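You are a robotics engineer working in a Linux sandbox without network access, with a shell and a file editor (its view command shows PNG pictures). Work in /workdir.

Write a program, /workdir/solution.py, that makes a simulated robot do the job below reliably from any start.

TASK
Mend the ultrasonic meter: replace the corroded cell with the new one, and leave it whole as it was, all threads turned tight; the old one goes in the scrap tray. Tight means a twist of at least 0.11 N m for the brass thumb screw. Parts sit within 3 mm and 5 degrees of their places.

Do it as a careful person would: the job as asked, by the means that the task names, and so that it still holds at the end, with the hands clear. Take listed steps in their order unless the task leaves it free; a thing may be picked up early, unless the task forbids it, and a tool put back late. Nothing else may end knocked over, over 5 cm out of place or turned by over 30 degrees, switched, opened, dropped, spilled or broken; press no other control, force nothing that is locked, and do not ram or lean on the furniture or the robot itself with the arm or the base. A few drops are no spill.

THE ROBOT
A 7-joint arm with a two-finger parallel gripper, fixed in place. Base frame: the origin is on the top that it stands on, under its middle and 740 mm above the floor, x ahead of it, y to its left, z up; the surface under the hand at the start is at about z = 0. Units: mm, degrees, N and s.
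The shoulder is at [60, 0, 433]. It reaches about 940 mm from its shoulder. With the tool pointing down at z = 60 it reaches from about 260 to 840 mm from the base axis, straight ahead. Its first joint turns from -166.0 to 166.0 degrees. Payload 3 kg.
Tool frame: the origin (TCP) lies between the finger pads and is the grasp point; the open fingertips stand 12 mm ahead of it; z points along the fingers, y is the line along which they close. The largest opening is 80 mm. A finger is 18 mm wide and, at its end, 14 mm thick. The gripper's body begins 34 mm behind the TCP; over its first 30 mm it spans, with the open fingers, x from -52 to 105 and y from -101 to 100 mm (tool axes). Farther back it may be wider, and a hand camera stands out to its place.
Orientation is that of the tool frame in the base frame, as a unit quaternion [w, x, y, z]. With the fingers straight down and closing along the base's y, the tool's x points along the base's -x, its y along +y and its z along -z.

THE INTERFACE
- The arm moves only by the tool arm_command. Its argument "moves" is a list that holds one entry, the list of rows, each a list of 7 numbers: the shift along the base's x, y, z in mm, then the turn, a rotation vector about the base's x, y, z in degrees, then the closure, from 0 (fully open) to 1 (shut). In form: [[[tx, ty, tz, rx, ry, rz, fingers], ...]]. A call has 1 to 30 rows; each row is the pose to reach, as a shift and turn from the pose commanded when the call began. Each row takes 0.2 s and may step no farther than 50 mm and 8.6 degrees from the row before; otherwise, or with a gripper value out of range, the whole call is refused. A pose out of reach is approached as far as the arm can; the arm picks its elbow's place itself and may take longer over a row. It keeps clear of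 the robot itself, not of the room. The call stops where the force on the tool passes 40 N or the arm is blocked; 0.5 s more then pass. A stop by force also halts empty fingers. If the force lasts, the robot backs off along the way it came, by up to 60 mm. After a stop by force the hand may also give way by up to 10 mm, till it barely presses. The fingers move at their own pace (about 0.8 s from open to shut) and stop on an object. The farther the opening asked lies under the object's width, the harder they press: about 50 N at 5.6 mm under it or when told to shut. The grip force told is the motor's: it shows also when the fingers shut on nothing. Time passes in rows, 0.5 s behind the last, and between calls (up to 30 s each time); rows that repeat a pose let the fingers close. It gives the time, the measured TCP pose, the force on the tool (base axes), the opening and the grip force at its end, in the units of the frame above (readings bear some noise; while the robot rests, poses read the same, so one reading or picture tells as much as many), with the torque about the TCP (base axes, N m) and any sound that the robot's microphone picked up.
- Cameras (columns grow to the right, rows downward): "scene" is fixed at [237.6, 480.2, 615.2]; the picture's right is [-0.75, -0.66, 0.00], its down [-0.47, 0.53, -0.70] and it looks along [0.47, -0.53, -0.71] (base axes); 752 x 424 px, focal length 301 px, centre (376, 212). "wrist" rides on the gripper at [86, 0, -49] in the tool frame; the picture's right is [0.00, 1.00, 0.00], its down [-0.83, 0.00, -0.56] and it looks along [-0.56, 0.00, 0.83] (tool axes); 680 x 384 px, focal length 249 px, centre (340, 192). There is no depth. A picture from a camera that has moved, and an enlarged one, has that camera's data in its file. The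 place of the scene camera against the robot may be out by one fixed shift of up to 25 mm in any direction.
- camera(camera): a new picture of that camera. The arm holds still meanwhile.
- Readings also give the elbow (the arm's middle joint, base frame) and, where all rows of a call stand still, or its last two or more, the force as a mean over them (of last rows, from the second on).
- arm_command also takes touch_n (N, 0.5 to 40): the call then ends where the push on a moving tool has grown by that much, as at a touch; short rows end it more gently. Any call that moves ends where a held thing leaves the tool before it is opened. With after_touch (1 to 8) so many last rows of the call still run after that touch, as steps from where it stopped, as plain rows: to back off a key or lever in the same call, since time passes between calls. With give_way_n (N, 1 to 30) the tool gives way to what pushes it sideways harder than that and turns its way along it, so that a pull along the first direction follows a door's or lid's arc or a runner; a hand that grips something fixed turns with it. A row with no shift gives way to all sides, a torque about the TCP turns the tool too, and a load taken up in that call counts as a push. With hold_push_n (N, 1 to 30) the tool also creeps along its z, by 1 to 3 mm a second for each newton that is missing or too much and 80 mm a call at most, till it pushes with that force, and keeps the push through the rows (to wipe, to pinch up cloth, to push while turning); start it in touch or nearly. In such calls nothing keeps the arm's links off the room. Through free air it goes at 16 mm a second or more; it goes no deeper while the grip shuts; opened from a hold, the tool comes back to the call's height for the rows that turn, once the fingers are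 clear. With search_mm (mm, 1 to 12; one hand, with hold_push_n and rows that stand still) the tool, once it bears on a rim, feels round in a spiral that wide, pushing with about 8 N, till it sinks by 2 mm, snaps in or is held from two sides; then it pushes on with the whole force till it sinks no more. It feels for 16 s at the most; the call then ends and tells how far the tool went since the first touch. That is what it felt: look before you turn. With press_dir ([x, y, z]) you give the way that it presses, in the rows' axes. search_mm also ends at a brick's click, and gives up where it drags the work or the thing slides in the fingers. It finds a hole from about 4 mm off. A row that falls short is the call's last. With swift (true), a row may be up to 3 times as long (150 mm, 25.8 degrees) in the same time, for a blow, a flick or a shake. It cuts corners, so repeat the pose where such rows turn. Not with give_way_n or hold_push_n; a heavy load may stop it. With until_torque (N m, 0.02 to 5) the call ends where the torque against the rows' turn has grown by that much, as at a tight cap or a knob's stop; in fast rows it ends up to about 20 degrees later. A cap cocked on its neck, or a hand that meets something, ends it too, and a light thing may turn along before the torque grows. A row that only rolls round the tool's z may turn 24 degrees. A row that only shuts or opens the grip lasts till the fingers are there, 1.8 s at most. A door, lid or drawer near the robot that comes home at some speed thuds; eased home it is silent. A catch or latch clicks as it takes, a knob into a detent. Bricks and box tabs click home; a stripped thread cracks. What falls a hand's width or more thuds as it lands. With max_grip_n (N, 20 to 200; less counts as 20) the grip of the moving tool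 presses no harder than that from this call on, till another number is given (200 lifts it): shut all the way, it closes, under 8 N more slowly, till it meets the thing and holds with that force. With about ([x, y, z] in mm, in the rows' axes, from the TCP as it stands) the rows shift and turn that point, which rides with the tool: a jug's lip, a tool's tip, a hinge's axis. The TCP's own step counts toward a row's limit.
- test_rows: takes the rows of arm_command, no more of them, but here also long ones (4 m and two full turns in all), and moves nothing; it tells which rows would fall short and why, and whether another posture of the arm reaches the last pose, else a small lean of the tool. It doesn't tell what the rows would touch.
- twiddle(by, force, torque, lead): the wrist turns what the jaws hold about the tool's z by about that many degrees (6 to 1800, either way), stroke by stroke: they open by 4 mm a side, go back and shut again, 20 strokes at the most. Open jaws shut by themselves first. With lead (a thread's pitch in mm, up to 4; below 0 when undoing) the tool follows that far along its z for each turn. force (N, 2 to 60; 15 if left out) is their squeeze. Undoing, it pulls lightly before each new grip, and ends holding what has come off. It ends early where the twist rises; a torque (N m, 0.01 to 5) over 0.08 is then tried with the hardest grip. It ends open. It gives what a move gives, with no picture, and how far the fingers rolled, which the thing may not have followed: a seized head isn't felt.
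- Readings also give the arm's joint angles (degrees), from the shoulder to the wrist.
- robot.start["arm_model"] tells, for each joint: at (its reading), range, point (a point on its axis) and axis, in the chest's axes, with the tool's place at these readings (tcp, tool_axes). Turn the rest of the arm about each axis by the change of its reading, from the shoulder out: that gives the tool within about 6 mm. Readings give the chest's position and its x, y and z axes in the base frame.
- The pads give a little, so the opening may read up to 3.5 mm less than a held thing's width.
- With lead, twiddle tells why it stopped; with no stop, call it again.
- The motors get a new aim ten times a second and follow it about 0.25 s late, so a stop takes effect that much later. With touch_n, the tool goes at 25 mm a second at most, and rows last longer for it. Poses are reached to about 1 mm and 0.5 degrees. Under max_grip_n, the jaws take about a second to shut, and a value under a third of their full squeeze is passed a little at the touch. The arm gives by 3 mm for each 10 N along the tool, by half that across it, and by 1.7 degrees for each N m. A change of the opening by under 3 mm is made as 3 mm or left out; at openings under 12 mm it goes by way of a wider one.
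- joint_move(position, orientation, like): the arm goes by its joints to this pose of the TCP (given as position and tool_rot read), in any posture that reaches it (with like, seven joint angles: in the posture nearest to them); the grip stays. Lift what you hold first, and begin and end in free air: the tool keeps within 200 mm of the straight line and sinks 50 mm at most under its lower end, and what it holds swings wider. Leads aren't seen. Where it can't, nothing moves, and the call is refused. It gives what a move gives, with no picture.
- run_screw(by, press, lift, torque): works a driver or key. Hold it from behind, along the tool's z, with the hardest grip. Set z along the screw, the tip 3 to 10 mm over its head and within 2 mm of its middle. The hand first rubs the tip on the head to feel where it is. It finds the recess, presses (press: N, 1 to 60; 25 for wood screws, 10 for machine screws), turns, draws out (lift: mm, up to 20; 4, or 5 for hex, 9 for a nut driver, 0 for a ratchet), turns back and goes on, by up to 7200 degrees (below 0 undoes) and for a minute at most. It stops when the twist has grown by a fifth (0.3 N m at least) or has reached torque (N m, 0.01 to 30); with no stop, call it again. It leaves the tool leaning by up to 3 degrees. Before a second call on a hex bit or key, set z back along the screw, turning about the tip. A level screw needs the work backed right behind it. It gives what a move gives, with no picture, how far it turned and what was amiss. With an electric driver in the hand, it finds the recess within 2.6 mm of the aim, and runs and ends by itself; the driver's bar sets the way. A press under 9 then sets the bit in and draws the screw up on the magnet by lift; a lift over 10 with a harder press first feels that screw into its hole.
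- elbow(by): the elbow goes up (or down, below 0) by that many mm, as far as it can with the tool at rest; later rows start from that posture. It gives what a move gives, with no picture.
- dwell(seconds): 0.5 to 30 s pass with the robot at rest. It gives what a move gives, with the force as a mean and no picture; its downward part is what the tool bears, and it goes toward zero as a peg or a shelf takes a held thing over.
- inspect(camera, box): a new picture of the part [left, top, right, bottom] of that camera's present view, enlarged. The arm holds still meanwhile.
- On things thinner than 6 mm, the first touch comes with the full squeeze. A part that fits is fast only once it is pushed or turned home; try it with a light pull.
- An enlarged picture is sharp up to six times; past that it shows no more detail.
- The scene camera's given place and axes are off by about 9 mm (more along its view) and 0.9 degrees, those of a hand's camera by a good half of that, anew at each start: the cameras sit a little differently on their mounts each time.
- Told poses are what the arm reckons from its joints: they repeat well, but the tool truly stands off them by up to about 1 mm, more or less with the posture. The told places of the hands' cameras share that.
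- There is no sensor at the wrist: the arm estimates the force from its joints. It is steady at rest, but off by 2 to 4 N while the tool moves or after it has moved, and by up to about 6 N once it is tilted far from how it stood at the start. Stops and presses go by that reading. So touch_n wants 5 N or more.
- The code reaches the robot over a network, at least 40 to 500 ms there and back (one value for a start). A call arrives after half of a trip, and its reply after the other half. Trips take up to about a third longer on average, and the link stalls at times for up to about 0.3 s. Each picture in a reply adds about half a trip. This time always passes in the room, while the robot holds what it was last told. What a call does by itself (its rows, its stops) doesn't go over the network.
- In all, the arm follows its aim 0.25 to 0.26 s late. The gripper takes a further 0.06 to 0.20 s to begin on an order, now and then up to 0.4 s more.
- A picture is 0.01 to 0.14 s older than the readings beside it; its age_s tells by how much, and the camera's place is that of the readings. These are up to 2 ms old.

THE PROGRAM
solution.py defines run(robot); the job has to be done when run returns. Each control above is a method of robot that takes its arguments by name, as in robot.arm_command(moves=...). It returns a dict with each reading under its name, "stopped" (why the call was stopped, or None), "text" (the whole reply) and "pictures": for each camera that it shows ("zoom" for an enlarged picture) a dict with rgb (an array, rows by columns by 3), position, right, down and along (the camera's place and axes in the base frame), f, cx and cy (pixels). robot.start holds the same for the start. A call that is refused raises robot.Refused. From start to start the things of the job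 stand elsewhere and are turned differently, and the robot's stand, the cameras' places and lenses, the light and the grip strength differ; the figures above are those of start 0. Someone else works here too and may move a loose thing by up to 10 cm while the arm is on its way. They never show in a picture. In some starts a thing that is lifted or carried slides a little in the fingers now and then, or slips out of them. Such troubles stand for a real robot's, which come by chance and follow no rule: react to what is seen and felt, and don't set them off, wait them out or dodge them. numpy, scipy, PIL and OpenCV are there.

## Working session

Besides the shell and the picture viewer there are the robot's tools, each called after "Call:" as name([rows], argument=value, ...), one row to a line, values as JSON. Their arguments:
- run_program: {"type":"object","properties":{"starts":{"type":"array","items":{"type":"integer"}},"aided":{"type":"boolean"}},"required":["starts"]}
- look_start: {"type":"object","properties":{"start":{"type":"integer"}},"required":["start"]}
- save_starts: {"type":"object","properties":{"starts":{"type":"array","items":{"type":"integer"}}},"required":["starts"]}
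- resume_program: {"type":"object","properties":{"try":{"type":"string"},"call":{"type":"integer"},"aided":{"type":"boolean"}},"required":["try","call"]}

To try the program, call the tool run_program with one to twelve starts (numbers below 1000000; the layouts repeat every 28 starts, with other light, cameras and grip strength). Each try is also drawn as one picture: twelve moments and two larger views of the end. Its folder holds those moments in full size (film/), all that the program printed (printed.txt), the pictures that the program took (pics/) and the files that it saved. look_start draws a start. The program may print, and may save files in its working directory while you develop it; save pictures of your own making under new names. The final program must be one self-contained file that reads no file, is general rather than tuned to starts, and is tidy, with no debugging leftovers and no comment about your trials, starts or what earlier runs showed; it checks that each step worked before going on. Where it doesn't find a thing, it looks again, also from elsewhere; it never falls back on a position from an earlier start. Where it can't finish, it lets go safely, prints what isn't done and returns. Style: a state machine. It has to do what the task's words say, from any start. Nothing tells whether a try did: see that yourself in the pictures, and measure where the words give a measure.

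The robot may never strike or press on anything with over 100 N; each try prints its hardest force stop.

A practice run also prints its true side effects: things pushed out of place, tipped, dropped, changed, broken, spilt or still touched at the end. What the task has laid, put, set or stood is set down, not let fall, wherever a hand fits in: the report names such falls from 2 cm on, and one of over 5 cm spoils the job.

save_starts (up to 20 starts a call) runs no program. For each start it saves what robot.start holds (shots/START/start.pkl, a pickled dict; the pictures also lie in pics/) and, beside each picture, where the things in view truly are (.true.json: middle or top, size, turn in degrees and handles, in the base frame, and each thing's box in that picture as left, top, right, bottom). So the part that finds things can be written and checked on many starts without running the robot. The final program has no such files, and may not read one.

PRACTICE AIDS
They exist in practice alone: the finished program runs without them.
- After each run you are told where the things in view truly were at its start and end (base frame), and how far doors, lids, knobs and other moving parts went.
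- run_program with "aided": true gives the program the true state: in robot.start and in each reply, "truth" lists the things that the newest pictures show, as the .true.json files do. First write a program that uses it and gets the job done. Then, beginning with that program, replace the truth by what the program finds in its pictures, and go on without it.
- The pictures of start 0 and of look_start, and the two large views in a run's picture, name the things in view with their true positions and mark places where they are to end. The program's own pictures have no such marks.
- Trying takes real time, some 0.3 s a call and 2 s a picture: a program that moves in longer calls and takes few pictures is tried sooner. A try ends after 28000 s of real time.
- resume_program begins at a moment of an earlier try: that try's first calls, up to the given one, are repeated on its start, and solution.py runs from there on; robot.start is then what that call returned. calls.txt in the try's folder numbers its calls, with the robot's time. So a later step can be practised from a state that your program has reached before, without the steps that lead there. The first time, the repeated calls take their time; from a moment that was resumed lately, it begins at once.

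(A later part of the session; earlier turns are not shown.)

```bash
cd /workdir && sed -n 1,420p solution.py
```

```text
"""Change the cell of the ultrasonic meter.

A state machine: find the meter, calibrate the hand camera on its display, undo the thumb screws,
lift the cover off with the screws hanging in it, put the old cell in the scrap tray, press the new
one in with its red end at the red post, put the cover back and tighten the screws.
After a mishap the hand backs off, looks again and takes the job up where it stands.

Units are mm, degrees and N. Poses are 4x4 matrices. The meter's frame lies on the table under the
middle of the cover, with x toward the red post and y toward the display.
"""
import itertools
from collections import Counter
from contextlib import suppress
from dataclasses import dataclass
from functools import cache

import cv2
import numpy as np
from scipy import ndimage
from scipy.optimize import least_squares
from scipy.spatial.transform import Rotation

# ---------------------------------------------------------------- sizes of the parts

DECK_Z = 78.0
SCREW_X = 44.0
HEAD_RADIUS = 9.0
THREAD_PITCH, THREAD_ANGLE = 0.7, 2200.0
COVER_LENGTH, COVER_WIDTH, COVER_HEIGHT = 111.0, 45.0, 28.0
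CELL_RADIUS, CELL_RIM_RADIUS = 9.0, 8.8
CELL_BACK, CELL_BAND, CELL_FRONT = -24.35, 16.1, 23.55
CELL_LENGTH, CELL_SEAT_Z, CELL_TIPPED_Z = 50.0, 91.0, 102.0
# x, z and pitch of a cell in the holder: pressed home, lying on the clips, or with one end on a post
HOLDER_RESTS = [(0, CELL_SEAT_Z, 0), (0, 97.5, 0), (-5, 103, 15), (5, 103, -15), (-13, 100, 24), (13, 100, -24)]
SLEEVE_HUES, SLEEVE_XS, BAND_XS = {"old cell": "brown", "new cell": "green"}, range(-20, 13, 4), (18, 20, 22)
LCD = (-3.5, 45.5, 35.4, 58.9)
LCD_Z = 84.3
TRAY_LENGTH, TRAY_WIDTH, TRAY_HEIGHT, TRAY_FLOOR = 140.0, 100.0, 30.0, 4.0
LEAFLET_WIDTH, LEAFLET_HEIGHT, LEAFLET_LEAN, LEAFLET_DEPTH = 420.0, 265.0, 125.0, 195.0

# Boxes are (x0, x1, y0, y1, z0, z1).
METER_BODY = (-57, 57, -24, 68, 0, LCD_Z)
METER_PLATE = (-104, 104, -28, 76, 0, 11)
METER_PARTS = [(-57, 57, -24, 68, 0, DECK_Z), (-57, 57, 28, 68, DECK_Z, LCD_Z),  # case, display
               (-65, 65, -1, 51, 0, 58), (-79, 79, 10, 40, 20, 52), METER_PLATE]  # clamp, pipe
CELL_HOLDER = [(-31, -25.5, -16, 16, DECK_Z, 100), (25.5, 31, -16, 16, DECK_Z, 100),  # posts
               (-23, -17, -13, 13, DECK_Z, 96), (17, 23, -13, 13, DECK_Z, 96)]  # clips
SCREW_STAND = [(168, 250, 98, 126, 0, 43), (155, 265, 98, 126, 0, 8)]
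PEG_STRIP = [(150, 342, -14, 17, 0, 4)] + [(x - 3, x + 3, y - 1.5, y + 1.5, 0, 13)
                                           for x in (180, 220, 270, 310) for y in (-9.5, 12.5)]
COVER_BOX = (-COVER_LENGTH / 2, COVER_LENGTH / 2, -COVER_WIDTH / 2, COVER_WIDTH / 2, 0, COVER_HEIGHT)
HEAD_BOXES = [(x - 11, x + 11, -11, 11, COVER_HEIGHT, COVER_HEIGHT + 21) for x in (-SCREW_X, SCREW_X)]
CELL_BOX = (-26, 26, -9, 9, -9, 9)
TRAY_PARTS = [(-72, -61, -52, 52, 0, 32), (61, 72, -52, 52, 0, 32), (-72, 72, -52, -41, 0, 32),
              (-72, 72, 41, 52, 0, 32), (-72, 72, -52, 52, 0, TRAY_FLOOR)]
SHAPES = {"cover": [COVER_BOX] + HEAD_BOXES, "old cell": [CELL_BOX], "new cell": [CELL_BOX], "scrap tray": TRAY_PARTS}

# The robot: its slab and mast in the base frame, its hand in the tool frame.
SHOULDER, SHOULDER_Z = np.array([60.0, 0.0]), 433.0
MAST = np.array([-166.0, 181.0])
WRIST_BEHIND, WRIST_INWARD, WRIST_REACH = 207.0, 88.0, 695.0
WRIST_ANGLES = (-223.0, 130.0)
ROBOT_STAND = [(-230, 145, -115, 220, 0, 102), (-200, -130, 145, 215, 0, 900)]
TABLE = (-2000, 2000, -2000, 2000, -100, 0)
FINGERTIP = 12.0
HAND_BOXES = [(-24, 24, -101, 101, -105, -34), (-53, -24, -17, 17, -88, -45),
              (70, 106, -16, 16, -88, -42), (24, 70, -7, 7, -100, -65), (-45, 45, -90, 85, -160, -105)]
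WRIST_BOXES = [(-120, 46, -48, 56, -52, 82), (-136, -40, -48, 130, -36, 82)]


def finger_boxes(opening, narrowest=None):
    """The two fingers; with narrowest, all the room that they pass through while they close that far."""
    inner, outer = (opening if narrowest is None else narrowest) / 2, opening / 2
    return [(-9, 9, *sorted((side * inner, side * (outer + thickness))), top, tip)
            for side in (-1, 1) for thickness, top, tip in ((14, -8, FINGERTIP), (19, -16, -8), (25, -34, -16))]


# ---------------------------------------------------------------- poses

DOWN = np.diag([1.0, -1.0, -1.0, 1.0])  # frame @ DOWN is the tool pointing down, its camera on the frame's +x side


def wrap(angle):
    return (angle + 180.0) % 360.0 - 180.0


def unit(vector):
    return vector / np.linalg.norm(vector, axis=-1, keepdims=True)


def heading(vector):
    return float(np.degrees(np.arctan2(vector[1], vector[0])))


def motion(x=0.0, y=0.0, z=0.0, rx=0.0, ry=0.0, rz=0.0):
    """The pose of a shift and a rotation vector."""
    pose = np.eye(4)
    pose[:3, :3] = cv2.Rodrigues(np.radians([rx, ry, rz]).astype(float))[0]
    pose[:3, 3] = x, y, z
    return pose


def level(x, y, z, yaw):
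    return motion(x, y, z, rz=yaw)


def raised(pose, height, up=(0, 0, 1)):
    return motion(*np.multiply(height, up)) @ pose


def inverse(pose):
    return np.linalg.inv(pose)


def apply(pose, points):
    return np.asarray(points, float) @ pose[:3, :3].T + pose[:3, 3]


def place(pose):
    return pose[:3, 3]


def yaw_of(pose):
    return heading(pose[:3, 0])


def tilt_of(pose):
    return float(np.degrees(np.arccos(np.clip(abs(pose[2, 2]), 0, 1))))


def rotation_between(start, end):
    return Rotation.from_matrix(end[:3, :3] @ start[:3, :3].T).as_rotvec(degrees=True)


def stepped(pose, step):
    """A pose after a shift and a turn about its own origin, both in the base's axes."""
    after = motion(0, 0, 0, *step[3:6]) @ pose
    after[:3, 3] = place(pose) + step[:3]
    return after


def step_between(start, end):
    return np.concatenate([place(end) - place(start), rotation_between(start, end)])


def distance(a, b):
    return float(np.linalg.norm(place(a) - place(b)))


def grown(box, margin):
    return tuple(np.array(box) + margin * np.array([-1, 1, -1, 1, -1, 1]))


def pack(solids):
    """Turn (pose, box) pairs into arrays of middles, axes and half sizes."""
    poses, boxes = np.array([pose for pose, _ in solids]), np.array([box for _, box in solids], float)
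    middles = (poses[:, :3, :3] @ (boxes[:, ::2] + boxes[:, 1::2])[..., None] / 2)[..., 0] + poses[:, :3, 3]
    return middles, poses[:, :3, :3].transpose(0, 2, 1), (boxes[:, 1::2] - boxes[:, ::2]) / 2


def gap(first, second):
    """The least gap between two packs of boxes, by separating axes; below 0 where they overlap."""
    (middle_a, axes_a, half_a), (middle_b, axes_b, half_b) = first, second
    pairs = len(middle_a), len(middle_b)
    crossed = np.cross(axes_a[:, None, :, None], axes_b[None, :, None]).reshape(*pairs, 9, 3)
    ways = np.concatenate([np.broadcast_to(axes_a[:, None], (*pairs, 3, 3)),
                           np.broadcast_to(axes_b[None], (*pairs, 3, 3)), unit(crossed + 1e-9)], 2)
    apart = np.abs(ways @ (middle_b[None] - middle_a[:, None])[..., None])[..., 0]
    apart -= np.abs(ways @ (axes_a * half_a[..., None]).transpose(0, 2, 1)[:, None]).sum(-1)
    apart -= np.abs(ways @ (axes_b * half_b[..., None]).transpose(0, 2, 1)[None]).sum(-1)
    return float(apart.max(-1).min())


def hidden_by(box, eye, points):
    """Which points the box hides from the eye; all are given in the box's frame."""
    ray = points - eye
    ray = np.where(np.abs(ray) < 1e-9, 1e-9, ray)
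    a, b = (np.array(box[::2]) - eye) / ray, (np.array(box[1::2]) - eye) / ray
    enter, leave = np.minimum(a, b).max(-1), np.maximum(a, b).min(-1)
    return (enter < leave) & (leave > 0) & (enter < 0.995)


def ring(x, radius, count=48):
    """A circle about the x axis."""
    angles = np.linspace(0, 2 * np.pi, count, endpoint=False)
    return np.stack([np.full(count, x), radius * np.cos(angles), radius * np.sin(angles)], 1)


def grid(*axes):
    return np.array(list(itertools.product(*axes)), float)


def corners_of(box):
    return grid(box[:2], box[2:4], box[4:])


def misfit(box, a, b):
    """How far apart a box's corners lie at two poses, at most."""
    return float(np.linalg.norm(apply(a, corners_of(box)) - apply(b, corners_of(box)), axis=1).max())


# ---------------------------------------------------------------- pictures

def told_pose(picture):
    """The camera's pose as the robot tells it: x to the right, y down, z along the view."""
    left, _, right = np.linalg.svd(np.array([picture["right"], picture["down"], picture["along"]], float).T)
    pose = np.eye(4)
    pose[:3, :3], pose[:3, 3] = left @ right, picture["position"]
    return pose


def colour_cast(rgb):
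    """The tint of the picture's grey things, as a gain for each channel."""
    pixels = rgb[::4, ::4].reshape(-1, 3).astype(float)
    pixels = pixels[(pixels.min(1) > 35) & (pixels.max(1) < 245)]
    if len(pixels) < 50:
        return np.ones(3)
    return np.median(pixels / pixels.mean(1, keepdims=True), 0)


class View:
    """A picture with its camera. The blockers are (pose, box) pairs that may hide things in it."""

    def __init__(self, picture, mount_error=np.zeros(6), cast=None, blockers=()):
        self.told = told_pose(picture)
        self.pose = self.told @ motion(*mount_error)
        self.f = picture["f"]
        self.centre = np.array([picture["cx"], picture["cy"]]) - 0.5
        self.rgb = np.asarray(picture["rgb"])
        self.size = np.array(self.rgb.shape[1::-1])
        self.cast = colour_cast(self.rgb) if cast is None else cast
        self.colour = (self.rgb / self.cast).astype(np.float32)
        self.grey = self.colour.mean(2)
        self.blockers = list(blockers)
        self.hue_map = cache(self._hue_map)

    def project(self, points, pose=None):
        pose = self.pose if pose is None else pose
        local = (np.asarray(points, float) - place(pose)) @ pose[:3, :3]
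        return self.centre + self.f * local[..., :2] / np.maximum(local[..., 2:], 1.0)

    def ray(self, pixel):
        return unit(self.pose[:3, :3] @ np.append((np.asarray(pixel) - self.centre) / self.f, 1.0))

    def on_plane(self, pixel, z):
        """Where the pixel's ray meets that height, or None."""
        ray = self.ray(pixel)
        return None if ray[2] > -0.1 else place(self.pose) + ray * (z - self.pose[2, 3]) / ray[2]

    def scale(self, point):
        """Pixels per mm at that point."""
        return self.f / max((point - place(self.pose)) @ self.pose[:3, 2], 1.0)

    def within(self, pixels, border=2.0):
        return ((pixels >= border) & (pixels <= self.size - 1 - border)).all(-1)

    def sees(self, points, blockers=()):
        seen = self.within(self.project(points))
        for pose, box in self.blockers + list(blockers):
            into = inverse(pose)
            seen &= ~hidden_by(box, apply(into, place(self.pose)), apply(into, points))
        return seen

    def unblocked(self, border=0):
        """The pixels that lie more than border pixels from the blockers and the picture's edge."""
        mask = np.ones(self.grey.shape, np.uint8)
        for pose, box in self.blockers:
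            outline = cv2.convexHull(self.project(apply(pose, corners_of(box))).astype(np.int32))
            cv2.fillConvexPoly(mask, outline, 0)
        return cv2.erode(mask, np.ones((2 * border + 1,) * 2, np.uint8), borderValue=0) > 0

    @staticmethod
    def sample(image, pixels):
        coordinates = [pixels[..., 1], pixels[..., 0]]
        if image.ndim == 2:
            return ndimage.map_coordinates(image, coordinates, order=1, mode="nearest")
        return np.stack([View.sample(image[..., i], pixels) for i in range(image.shape[2])], -1)

    def _hue_map(self, name, blur=0.7):
        """How red, green, brown, pale green or brass-coloured each pixel is; grey gives 0 or less."""
        r, g, b = cv2.split(cv2.GaussianBlur(self.colour, (0, 0), blur))
        total = r + g + b + 25.0
        if name == "red":
            return (r - g - np.abs(g - b)) / total
        if name == "green":
            return (g - np.maximum(r, b)) / total
        if name == "brown":
            return 2.1 * (g - b - np.maximum(0.14 * (r - g), 2 * (g - r))) / total
        if name == "pale green":
            return (2 * g - r - b) / total
        burnt_out = r * self.cast[0] > 245  # there the true red may be any amount brighter
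        return (g - b - 0.8 * np.maximum(0.78 * r - g, np.where(burnt_out, 0, g - 0.78 * r))) / total


def blobs(mask, least_area, close=0):
    """The pixels (column, row) of each patch of a mask, the largest first."""
    mask = mask.astype(np.uint8)
    joined = cv2.morphologyEx(mask, cv2.MORPH_CLOSE, np.ones((close, close), np.uint8)) if close > 1 else mask
    _, labels, stats, _ = cv2.connectedComponentsWithStats(joined)
    found = []
    for label in np.argsort(-stats[1:, cv2.CC_STAT_AREA]) + 1:
        x, y, w, h, area = stats[label]
        if area < least_area:
            break
        rows, columns = np.nonzero(labels[y:y + h, x:x + w] == label)
        found.append(np.stack([columns + x, rows + y], 1).astype(float))
    return found


def trace(view, points, tangents, reach, dark_line=False):
    """Look across a predicted outline, up to reach mm to each side, for its edge or dark line.

    Gives the pixels found, the normals in the picture, and which points gave a result.
    """
    pixels = view.project(points)
    along = unit(view.project(points + 0.1 * tangents) - pixels + 1e-12)
    normals = along[:, ::-1] * (-1, 1)
    scale = view.scale(points.mean(0))
    half = int(np.clip(reach * scale, 3, 60)) + 2
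    offsets = np.arange(-half, half + 0.1, 0.5)
    spread = np.linspace(-1, 1, 5) * np.clip(0.7 * scale, 1.0, 4.0)
    probes = (pixels[:, None, None] + offsets[:, None, None] * normals[:, None, None]
              + spread[:, None] * along[:, None, None])
    if dark_line:
        profile = view.sample(view.grey, probes).mean(2)
        width = 2 * np.clip(0.45 * scale, 1.0, 3.0)
        strength = ndimage.gaussian_filter1d(profile, width, 1, order=2, mode="nearest") * width ** 2
    else:
        profile = view.sample(view.colour, probes).mean(2)
        slope = ndimage.gaussian_filter1d(profile, 2.2, 1, order=1, mode="nearest")
        strength = np.linalg.norm(slope, axis=2) * 2.2
    peaks = (strength[:, 1:-1] >= strength[:, :-2]) & (strength[:, 1:-1] > strength[:, 2:])
    merit = np.sqrt(np.maximum(strength[:, 1:-1], 0)) * np.exp(-0.7 * (offsets[1:-1] / half) ** 2) * peaks
    best, each = merit.argmax(1) + 1, np.arange(len(points))
    before, at, after = (strength[each, best + i] for i in (-1, 0, 1))
    offset = offsets[best] + 0.25 * (before - after) / np.minimum(before - 2 * at + after, -1e-6)
    found = pixels + np.clip(offset, -half, half)[:, None] * normals
    return found, normals, (merit.max(1) > 0) & (at > 3.0) & view.within(found, 3)


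def fit_outline(views, outline, pose, slack, reaches, dark_line=False):
    """Move a pose, by about the six values of slack, until its outline lies on the pictures' edges.

    outline(view, pose) gives the visible points and their tangents in the thing's own frame.
    Returns the pose and the share of the outline that was found where it should be.
    """
    slack, change, share = np.array(slack, float), np.zeros(6), 0.0
    for reach in reaches:
        now, matches, wanted = pose @ motion(*change), [], 0
        for view in views:
            points, tangents = outline(view, now)
            if len(points) < 4:
                continue
            found, normals, good = trace(view, apply(now, points), tangents @ now[:3, :3].T, reach, dark_line)
            tolerance = max(0.15 * reach * view.scale(place(now)), 0.5)
            matches.append((view, points[good], found[good], normals[good], tolerance))
            wanted += len(points)
        if sum(len(match[1]) for match in matches) < 8:
            return now, 0.0

        def misses(values):
            moved = pose @ motion(*values)
            return np.concatenate([((view.project(apply(moved, points)) - found) * normals).sum(1) / tolerance
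                                   for view, points, found, normals, tolerance in matches])

        def cost(values):
            miss = misses(values)
            return np.concatenate([np.sign(miss) * np.sqrt(np.log1p(miss ** 2)), values / slack])

        change = least_squares(cost, change, x_scale=slack, max_nfev=25).x
        share = float((np.abs(misses(change)) < 2.5).sum() / wanted)
    return pose @ motion(*change), share


def fit_near(view, outline, guess, starts, slack, reaches, least_share):
    """Fit a thing that may have slid and tipped, from starts given as (x, z, pitch). Gives its pose or None."""
    best = (None, least_share)
    for x, z, pitch in sorted(starts, key=lambda start: np.abs(start).sum()):
        fit = fit_outline([view], outline, guess @ motion(x, 0, z, ry=pitch), slack, reaches)
        best = max(best, fit, key=lambda fit: fit[1])
        if best[1] > 0.9:
            break
    return best[0]


def fit_hulls(parts, pose, slack):
    """Move a pose until bodies fill patches of pixels. parts holds (view, body's points, pixels).

    Returns the pose and the typical miss in mm.
    """
    directions = ring(0, 1, 32)[:, 1:]
    slack, terms = np.array(slack, float), []
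    for view, points, pixels in parts:
        extent = pixels @ directions.T
        columns, rows = pixels[extent.argmax(0)].astype(int).T
        uncut = view.unblocked(2)[rows, columns]
        terms.append((view, points, directions[uncut], extent.max(0)[uncut] + 0.5, view.scale(place(pose))))

    def misses(values):
        moved = pose @ motion(*values)
        return np.concatenate([((view.project(apply(moved, points)) @ ways.T).max(0) - extent) / scale
                               for view, points, ways, extent, scale in terms])

    def cost(values):
        miss = misses(values) / 0.7
        return np.concatenate([np.sign(miss) * np.sqrt(2 * np.sqrt(1 + miss ** 2) - 2), values / slack])

    change = least_squares(cost, np.zeros(6), x_scale=slack, max_nfev=40).x
    miss = np.abs(misses(change))
    return pose @ motion(*change), float(np.percentile(miss, 70)) if len(miss) > 8 else np.inf


# ---------------------------------------------------------------- finding the meter

def meter_pattern():
    """Points on and round the shut meter, each with its brightness from 0 to 1."""
    top = DECK_Z + COVER_HEIGHT
    groups = [(grid((-24, -12, 0, 12, 24), (-15, 0, 15), [top]), 1.0),
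              (grid((-50, 50), (-17, 17), [top]), 1.0),
              (grid((-46, -30, -14), (34, 48, 62), [LCD_Z + 0.5]), 0.9),
```

Call:
run_program(starts=[7024,7025,7026,7027,7028,7029,7030,7031,7032,7033,7034,7035], aided=false)

```text
start 7024: the program ran to its end; ended at 605 s after 239 calls; force stops 0; side effects: none; picture: runs/112_start7024/film.png
truly, at the start (base frame, mm): white battery cover middle [246.0, 518.0, 92.0], turned -135.0 degrees; new cell middle [317.0, 671.0, 9.0], turned 46.0 degrees; brass thumb screw middle [277.0, 549.0, 97.0], turned -135.0 degrees; brass thumb screw middle [215.0, 486.0, 97.0], turned -135.0 degrees; scrap tray top [495.0, 594.0, 4.0], turned 45.0 degrees
truly, at the end (base frame, mm): white battery cover middle [246.0, 518.0, 92.0], turned -135.0 degrees; brass thumb screw middle [277.0, 549.0, 97.0], turned 11.0 degrees; brass thumb screw middle [215.0, 486.0, 97.0], turned 14.0 degrees; corroded cell middle [493.0, 594.0, 13.0], turned -135.0 degrees; scrap tray top [495.0, 594.0, 4.0], turned 45.0 degrees; leaflet middle [375.0, 227.0, 133.0], turned -138.0 degrees; scrap tray middle [495.0, 594.0, 15.0], turned -135.0 degrees

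start 7025: the program ran to its end; ended at 600 s after 236 calls; force stops 0; side effects: none; picture: runs/112_start7025/film.png
truly, at the start (base frame, mm): white battery cover middle [540.0, 242.0, 92.0], turned 180.0 degrees; new cell middle [400.0, 177.0, 9.0], turned 46.0 degrees; brass thumb screw middle [584.0, 242.0, 97.0], turned -180.0 degrees; brass thumb screw middle [496.0, 242.0, 97.0], turned -180.0 degrees; scrap tray top [770.0, 120.0, 4.0], turned 0.0 degrees; leaflet middle [460.0, -15.0, 133.0], turned 178.0 degrees
truly, at the end (base frame, mm): white battery cover middle [540.0, 243.0, 92.0], turned -180.0 degrees; brass thumb screw middle [584.0, 242.0, 97.0], turned -32.0 degrees; brass thumb screw middle [496.0, 242.0, 97.0], turned -30.0 degrees; corroded cell middle [769.0, 121.0, 13.0], turned 179.0 degrees; scrap tray top [770.0, 120.0, 4.0], turned 0.0 degrees; leaflet middle [460.0, -15.0, 133.0], turned 178.0 degrees; scrap tray middle [770.0, 120.0, 15.0], turned 180.0 degrees

start 7026: the program ran to its end; ended at 560 s after 238 calls; force stops 0; side effects: none; picture: runs/112_start7026/film.png
truly, at the start (base frame, mm): white battery cover middle [588.0, -175.0, 92.0], turned 135.0 degrees; new cell middle [419.0, 32.0, 11.0], turned -103.0 degrees; brass thumb screw middle [620.0, -206.0, 97.0], turned 135.0 degrees; brass thumb screw middle [557.0, -144.0, 97.0], turned 135.0 degrees; scrap tray top [665.0, -424.0, 4.0], turned -45.0 degrees; leaflet middle [311.0, -308.0, 133.0], turned 138.0 degrees
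truly, at the end (base frame, mm): white battery cover middle [588.0, -176.0, 92.0], turned 135.0 degrees; brass thumb screw middle [620.0, -206.0, 97.0], turned -72.0 degrees; brass thumb screw middle [557.0, -144.0, 97.0], turned -75.0 degrees; corroded cell middle [665.0, -422.0, 13.0], turned 135.0 degrees; scrap tray top [665.0, -424.0, 4.0], turned -45.0 degrees; leaflet middle [311.0, -308.0, 133.0], turned 138.0 degrees; scrap tray middle [665.0, -424.0, 15.0], turned 135.0 degrees

start 7027: the program ran to its end; ended at 693 s after 257 calls; force stops 0; side effects: none; picture: runs/112_start7027/film.png
truly, at the start (base frame, mm): white battery cover middle [540.0, 242.0, 92.0], turned 180.0 degrees; new cell middle [386.0, 216.0, 12.0], turned 95.0 degrees; brass thumb screw middle [584.0, 242.0, 97.0], turned -180.0 degrees; brass thumb screw middle [496.0, 242.0, 97.0], turned -180.0 degrees; scrap tray top [770.0, 120.0, 4.0], turned 0.0 degrees; leaflet middle [590.0, -79.0, 133.0], turned -174.0 degrees; scrap tray middle [770.0, 120.0, 15.0], turned 180.0 degrees
truly, at the end (base frame, mm): white battery cover middle [540.0, 242.0, 92.0], turned 180.0 degrees; brass thumb screw middle [584.0, 242.0, 97.0], turned -30.0 degrees; brass thumb screw middle [496.0, 242.0, 97.0], turned -32.0 degrees; corroded cell middle [768.0, 123.0, 13.0], turned 151.0 degrees; scrap tray top [770.0, 120.0, 4.0], turned 0.0 degrees; leaflet middle [590.0, -79.0, 133.0], turned -174.0 degrees; scrap tray middle [770.0, 120.0, 15.0], turned 180.0 degrees

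start 7028: the program ran to its end; ended at 556 s after 238 calls; force stops 0; side effects: none; picture: runs/112_start7028/film.png
truly, at the start (base frame, mm): white battery cover middle [540.0, 192.0, 92.0], turned 180.0 degrees; new cell middle [378.0, 320.0, 9.0], turned -49.0 degrees; brass thumb screw middle [584.0, 192.0, 97.0], turned -180.0 degrees; brass thumb screw middle [496.0, 192.0, 97.0], turned -180.0 degrees; scrap tray top [770.0, 70.0, 4.0], turned 0.0 degrees
truly, at the end (base frame, mm): white battery cover middle [540.0, 192.0, 92.0], turned 180.0 degrees; brass thumb screw middle [584.0, 192.0, 97.0], turned -25.0 degrees; brass thumb screw middle [496.0, 192.0, 97.0], turned -30.0 degrees; corroded cell middle [769.0, 71.0, 13.0], turned 180.0 degrees; scrap tray top [770.0, 70.0, 4.0], turned 0.0 degrees; scrap tray middle [770.0, 70.0, 15.0], turned -180.0 degrees; leaflet middle [461.0, -140.0, 133.0], turned 178.0 degrees

start 7029: the program ran to its end; ended at 1287 s after 388 calls; force stops 0; side effects: sv cell on the floor; picture: runs/112_start7029/film.png
truly, at the start (base frame, mm): white battery cover middle [540.0, 292.0, 92.0], turned 180.0 degrees; new cell middle [358.0, 452.0, 9.0], turned 149.0 degrees; brass thumb screw middle [584.0, 292.0, 97.0], turned -180.0 degrees; brass thumb screw middle [496.0, 292.0, 97.0], turned -180.0 degrees; scrap tray top [770.0, 170.0, 4.0], turned 0.0 degrees; leaflet middle [514.0, -52.0, 133.0], turned -176.0 degrees
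truly, at the end (base frame, mm): white battery cover middle [540.0, 235.0, 98.0], turned 180.0 degrees; new cell middle [404.0, 764.0, -731.0], turned -89.0 degrees; brass thumb screw middle [584.0, 234.0, 108.0], turned 14.0 degrees; brass thumb screw middle [496.0, 234.0, 108.0], turned 14.0 degrees; corroded cell middle [768.0, 170.0, 13.0], turned 179.0 degrees; scrap tray top [770.0, 170.0, 4.0], turned 0.0 degrees
Stopped: the new cell was not found. Not done: the new cell is not in the meter; the cover is not on the meter; the thumb screws are not tight.

start 7030: the program ran to its end; ended at 615 s after 239 calls; force stops 0; side effects: none; picture: runs/112_start7030/film.png
truly, at the start (base frame, mm): white battery cover middle [540.0, 292.0, 92.0], turned 180.0 degrees; new cell middle [341.0, 415.0, 9.0], turned -106.0 degrees; brass thumb screw middle [584.0, 292.0, 97.0], turned -180.0 degrees; brass thumb screw middle [496.0, 292.0, 97.0], turned -180.0 degrees; scrap tray top [770.0, 170.0, 4.0], turned 0.0 degrees
truly, at the end (base frame, mm): white battery cover middle [541.0, 292.0, 92.0], turned 180.0 degrees; brass thumb screw middle [584.0, 292.0, 97.0], turned -34.0 degrees; brass thumb screw middle [496.0, 292.0, 97.0], turned -39.0 degrees; corroded cell middle [768.0, 171.0, 13.0], turned -179.0 degrees; scrap tray top [770.0, 170.0, 4.0], turned 0.0 degrees; leaflet middle [508.0, -28.0, 133.0], turned -172.0 degrees; scrap tray middle [770.0, 170.0, 15.0], turned 180.0 degrees

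start 7031: the program ran to its end; ended at 560 s after 239 calls; force stops 0; side effects: none; picture: runs/112_start7031/film.png
truly, at the start (base frame, mm): white battery cover middle [490.0, 192.0, 92.0], turned 180.0 degrees; new cell middle [326.0, 258.0, 9.0], turned 14.0 degrees; brass thumb screw middle [534.0, 192.0, 97.0], turned -180.0 degrees; brass thumb screw middle [446.0, 192.0, 97.0], turned -180.0 degrees; scrap tray top [720.0, 70.0, 4.0], turned 0.0 degrees
truly, at the end (base frame, mm): white battery cover middle [490.0, 192.0, 92.0], turned 180.0 degrees; brass thumb screw middle [534.0, 192.0, 97.0], turned -27.0 degrees; brass thumb screw middle [446.0, 192.0, 97.0], turned -27.0 degrees; corroded cell middle [719.0, 69.0, 13.0], turned 179.0 degrees; scrap tray top [720.0, 70.0, 4.0], turned 0.0 degrees; leaflet middle [439.0, -116.0, 133.0], turned -175.0 degrees; scrap tray middle [720.0, 70.0, 15.0], turned -180.0 degrees

start 7032: the program ran to its end; ended at 590 s after 249 calls; force stops 0; side effects: none; picture: runs/112_start7032/film.png
truly, at the start (base frame, mm): white battery cover middle [458.0, 235.0, 92.0], turned -135.0 degrees; new cell middle [250.0, 278.0, 9.0], turned 114.0 degrees; brass thumb screw middle [489.0, 266.0, 97.0], turned -135.0 degrees; brass thumb screw middle [427.0, 204.0, 97.0], turned -135.0 degrees; scrap tray top [707.0, 311.0, 4.0], turned 45.0 degrees; leaflet middle [703.0, 11.0, 133.0], turned -139.0 degrees; scrap tray middle [707.0, 311.0, 15.0], turned -135.0 degrees
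truly, at the end (base frame, mm): white battery cover middle [458.0, 234.0, 92.0], turned -135.0 degrees; brass thumb screw middle [489.0, 266.0, 97.0], turned 14.0 degrees; brass thumb screw middle [427.0, 204.0, 97.0], turned 9.0 degrees; corroded cell middle [711.0, 305.0, 13.0], turned -136.0 degrees; scrap tray top [707.0, 311.0, 4.0], turned 45.0 degrees; scrap tray middle [707.0, 311.0, 15.0], turned -135.0 degrees; leaflet middle [703.0, 11.0, 133.0], turned -139.0 degrees

start 7033: the program ran to its end; ended at 555 s after 235 calls; force stops 0; side effects: none; picture: runs/112_start7033/film.png
truly, at the start (base frame, mm): white battery cover middle [440.0, 292.0, 92.0], turned 180.0 degrees; new cell middle [250.0, 325.0, 11.0], turned -118.0 degrees; brass thumb screw middle [484.0, 292.0, 97.0], turned -180.0 degrees; brass thumb screw middle [396.0, 292.0, 97.0], turned -180.0 degrees; scrap tray top [670.0, 170.0, 4.0], turned 0.0 degrees; leaflet middle [507.0, -43.0, 133.0], turned -177.0 degrees; scrap tray middle [670.0, 170.0, 15.0], turned 180.0 degrees
truly, at the end (base frame, mm): white battery cover middle [440.0, 292.0, 92.0], turned 180.0 degrees; brass thumb screw middle [484.0, 292.0, 97.0], turned -26.0 degrees; brass thumb screw middle [396.0, 292.0, 97.0], turned -29.0 degrees; corroded cell middle [669.0, 171.0, 13.0], turned 180.0 degrees; scrap tray top [670.0, 170.0, 4.0], turned 0.0 degrees; scrap tray middle [670.0, 170.0, 15.0], turned 180.0 degrees; leaflet middle [507.0, -43.0, 133.0], turned -177.0 degrees

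start 7034: the program ran to its end; ended at 586 s after 241 calls; force stops 0; side effects: none; picture: runs/112_start7034/film.png
truly, at the start (base frame, mm): white battery cover middle [105.0, 588.0, 92.0], turned -135.0 degrees; new cell middle [4.0, 472.0, 13.0], turned 16.0 degrees; brass thumb screw middle [136.0, 619.0, 97.0], turned -135.0 degrees; brass thumb screw middle [74.0, 557.0, 97.0], turned -135.0 degrees; scrap tray top [354.0, 664.0, 4.0], turned 45.0 degrees; leaflet middle [409.0, 417.0, 133.0], turned -131.0 degrees
truly, at the end (base frame, mm): white battery cover middle [105.0, 588.0, 92.0], turned -135.0 degrees; brass thumb screw middle [136.0, 619.0, 97.0], turned 15.0 degrees; brass thumb screw middle [74.0, 557.0, 97.0], turned 11.0 degrees; corroded cell middle [351.0, 669.0, 13.0], turned -135.0 degrees; scrap tray top [354.0, 664.0, 4.0], turned 45.0 degrees; scrap tray middle [354.0, 664.0, 15.0], turned -135.0 degrees; leaflet middle [409.0, 417.0, 133.0], turned -131.0 degrees

start 7035: the program ran to its end; ended at 700 s after 278 calls; force stops 0; side effects: none; picture: runs/112_start7035/film.png
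truly, at the start (base frame, mm): white battery cover middle [105.0, 588.0, 92.0], turned -135.0 degrees; new cell middle [111.0, 457.0, 9.0], turned -146.0 degrees; brass thumb screw middle [137.0, 619.0, 97.0], turned -135.0 degrees; brass thumb screw middle [74.0, 557.0, 97.0], turned -135.0 degrees; scrap tray top [354.0, 664.0, 4.0], turned 45.0 degrees; leaflet middle [232.0, 378.0, 133.0], turned -131.0 degrees
truly, at the end (base frame, mm): white battery cover middle [105.0, 588.0, 92.0], turned -135.0 degrees; brass thumb screw middle [137.0, 619.0, 97.0], turned 17.0 degrees; brass thumb screw middle [74.0, 557.0, 97.0], turned 13.0 degrees; corroded cell middle [353.0, 659.0, 13.0], turned 136.0 degrees; scrap tray top [354.0, 664.0, 4.0], turned 45.0 degrees; leaflet middle [232.0, 378.0, 133.0], turned -131.0 degrees; scrap tray middle [354.0, 664.0, 15.0], turned -135.0 degrees
```

View /workdir/runs/112_start7029/film.png

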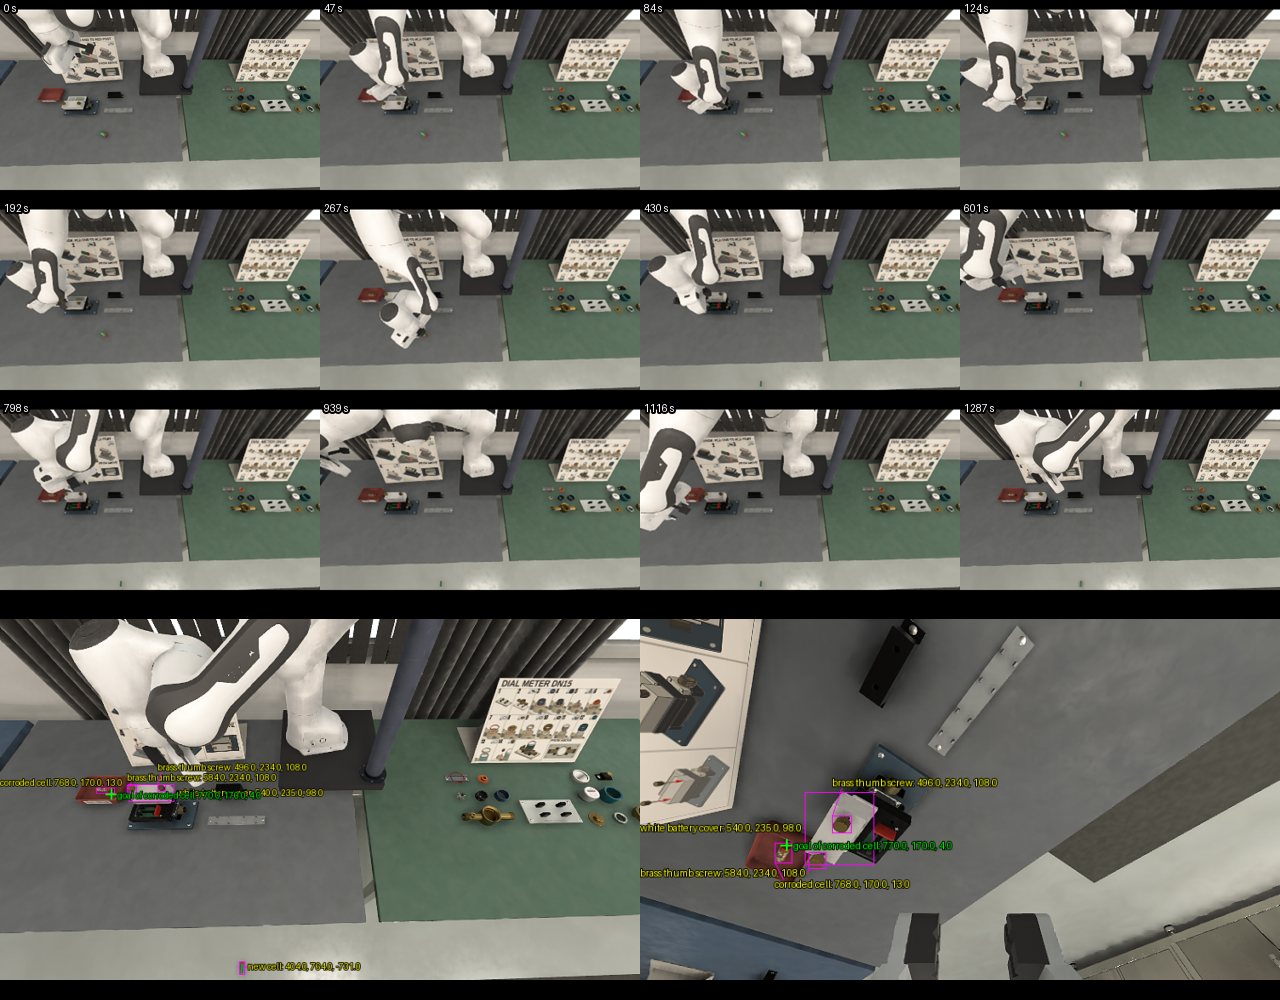

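```bash
cd /workdir && cat runs/112_start7029/printed.txt; ls runs/112_start7029 runs/112_start7029/pics | head -100 | tr '\n' ' '; echo; sed -n 60,200p runs/112_start7029/calls.txt | cut -c1-170
```

```text
Stopped: the new cell was not found. Not done: the new cell is not in the meter; the cover is not on the meter; the thumb screws are not tight.
runs/112_start7029: calls.txt film film.png pics printed.txt solution.py  runs/112_start7029/pics: 000_scene.json 000_scene.png 000_wrist.json 000_wrist.png 003_wrist.json 003_wrist.png 006_wrist.json 006_wrist.png 008_wrist.json 008_wrist.png 011_wrist.json 011_wrist.png 013_wrist.json 013_wrist.png 016_zoom.json 016_zoom.png 018_zoom.json 018_zoom.png 022_zoom.json 022_zoom.png 026_zoom.json 026_zoom.png 028_zoom.json 028_zoom.png 105_zoom.json 105_zoom.png 112_zoom.json 112_zoom.png 116_zoom.json 116_zoom.png 119_zoom.json 119_zoom.png 122_zoom.json 122_zoom.png 128_zoom.json 128_zoom.png 136_wrist.json 136_wrist.png 143_zoom.json 143_zoom.png 145_wrist.json 145_wrist.png 149_zoom.json 149_zoom.png 159_wrist.json 159_wrist.png 163_wrist.json 163_wrist.png 165_wrist.json 165_wrist.png 168_wrist.json 168_wrist.png 172_zoom.json 172_zoom.png 175_wrist.json 175_wrist.png 177_wrist.json 177_wrist.png 179_wrist.json 179_wrist.png 182_wrist.json 182_wrist.png 184_wrist.json 184_wrist.png 188_zoom.json 188_zoom.png 190_wrist.json 190_wrist.png 195_zoom.json 195_zoom.png 198_wrist.json 198_wrist.png 202_zoom.json 202_zoom.png 204_wrist.json 204_wrist.png 206_wrist.json 206_wrist.png 209_wrist.json 209_wrist.png 211_wrist.json 211_wrist.png 213_wrist.json 213_wrist.png 217_zoom.json 217_zoom.png 219_wrist.json 219_wrist.png 221_wrist.json 221_wrist.png 224_wrist.json 
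60 147.7 s arm_command
61 153.2 s arm_command
62 154.4 s arm_command
63 159.8 s arm_command
64 160.9 s arm_command
65 166.3 s arm_command
66 167.4 s arm_command
67 172.8 s arm_command
68 173.8 s arm_command
69 179.3 s arm_command
70 180.5 s arm_command
71 186.0 s arm_command
72 187.0 s arm_command
73 192.4 s arm_command
74 193.5 s arm_command
75 194.9 s arm_command
76 195.9 s arm_command
77 197.0 s arm_command
78 198.0 s arm_command
79 199.3 s arm_command
80 201.7 s arm_command
81 201.9 s inspect
82 203.4 s arm_command
83 205.5 s arm_command
84 207.2 s arm_command
85 209.1 s arm_command
86 210.3 s arm_command
87 210.4 s inspect
88 214.2 s arm_command
89 218.1 s arm_command
90 218.2 s inspect
91 219.6 s arm_command
92 220.6 s arm_command
93 220.8 s inspect
94 223.9 s arm_command
95 225.4 s arm_command
96 225.6 s inspect
97 228.7 s arm_command
98 230.5 s arm_command
99 231.6 s arm_command
100 232.8 s arm_command
101 232.9 s inspect
102 234.3 s arm_command
103 236.0 s arm_command
104 238.2 s arm_command
105 239.3 s arm_command
106 241.5 s arm_command
107 247.6 s arm_command
108 247.7 s camera
109 249.5 s arm_command
110 252.3 s arm_command
111 253.3 s arm_command
112 254.8 s arm_command
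113 256.0 s arm_command
114 256.2 s inspect
115 260.4 s arm_command
116 260.5 s camera
117 262.7 s arm_command
118 266.7 s arm_command
119 266.9 s inspect
120 268.9 s arm_command
121 271.3 s arm_command
122 272.4 s arm_command
123 274.0 s arm_command
124 278.4 s arm_command
125 279.6 s arm_command
126 281.3 s arm_command
127 283.1 s arm_command
128 283.2 s camera
129 296.3 s arm_command
130 298.8 s arm_command
131 298.9 s camera
132 307.5 s arm_command
133 307.6 s camera
134 315.4 s arm_command
135 315.5 s camera
136 324.2 s arm_command
137 329.3 s arm_command
138 331.6 s arm_command
139 331.7 s inspect
140 338.4 s arm_command
141 338.5 s camera
142 343.8 s arm_command
143 343.9 s camera
144 352.0 s arm_command
145 352.2 s camera
146 359.1 s arm_command
147 359.3 s camera
148 368.4 s arm_command
149 368.6 s camera
150 385.8 s arm_command
151 387.9 s arm_command
152 388.1 s inspect
153 398.1 s arm_command
154 398.2 s camera
155 400.4 s arm_command
156 405.7 s arm_command
157 407.7 s arm_command
158 407.9 s inspect
159 418.2 s arm_command
160 420.2 s arm_command
161 420.3 s camera
162 427.5 s arm_command
163 429.8 s arm_command
164 429.9 s inspect
165 441.3 s arm_command
166 441.4 s camera
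167 446.4 s arm_command
168 446.5 s camera
169 457.5 s arm_command
170 457.6 s camera
171 463.2 s arm_command
172 463.3 s camera
173 468.7 s arm_command
174 468.8 s camera
175 483.8 s arm_command
176 486.3 s arm_command
177 486.5 s inspect
178 495.1 s arm_command
179 495.2 s camera
180 500.2 s arm_command
181 500.3 s camera
182 511.1 s arm_command
183 511.3 s camera
184 517.0 s arm_command
185 517.1 s camera
186 522.5 s arm_command
187 522.7 s camera
188 531.5 s arm_command
189 531.6 s camera
190 536.9 s arm_command
191 537.0 s camera
192 540.0 s arm_command
193 540.1 s camera
194 546.1 s arm_command
195 546.2 s camera
196 553.7 s arm_command
197 553.9 s camera
198 561.2 s arm_command
199 561.4 s camera
200 569.8 s arm_command
```

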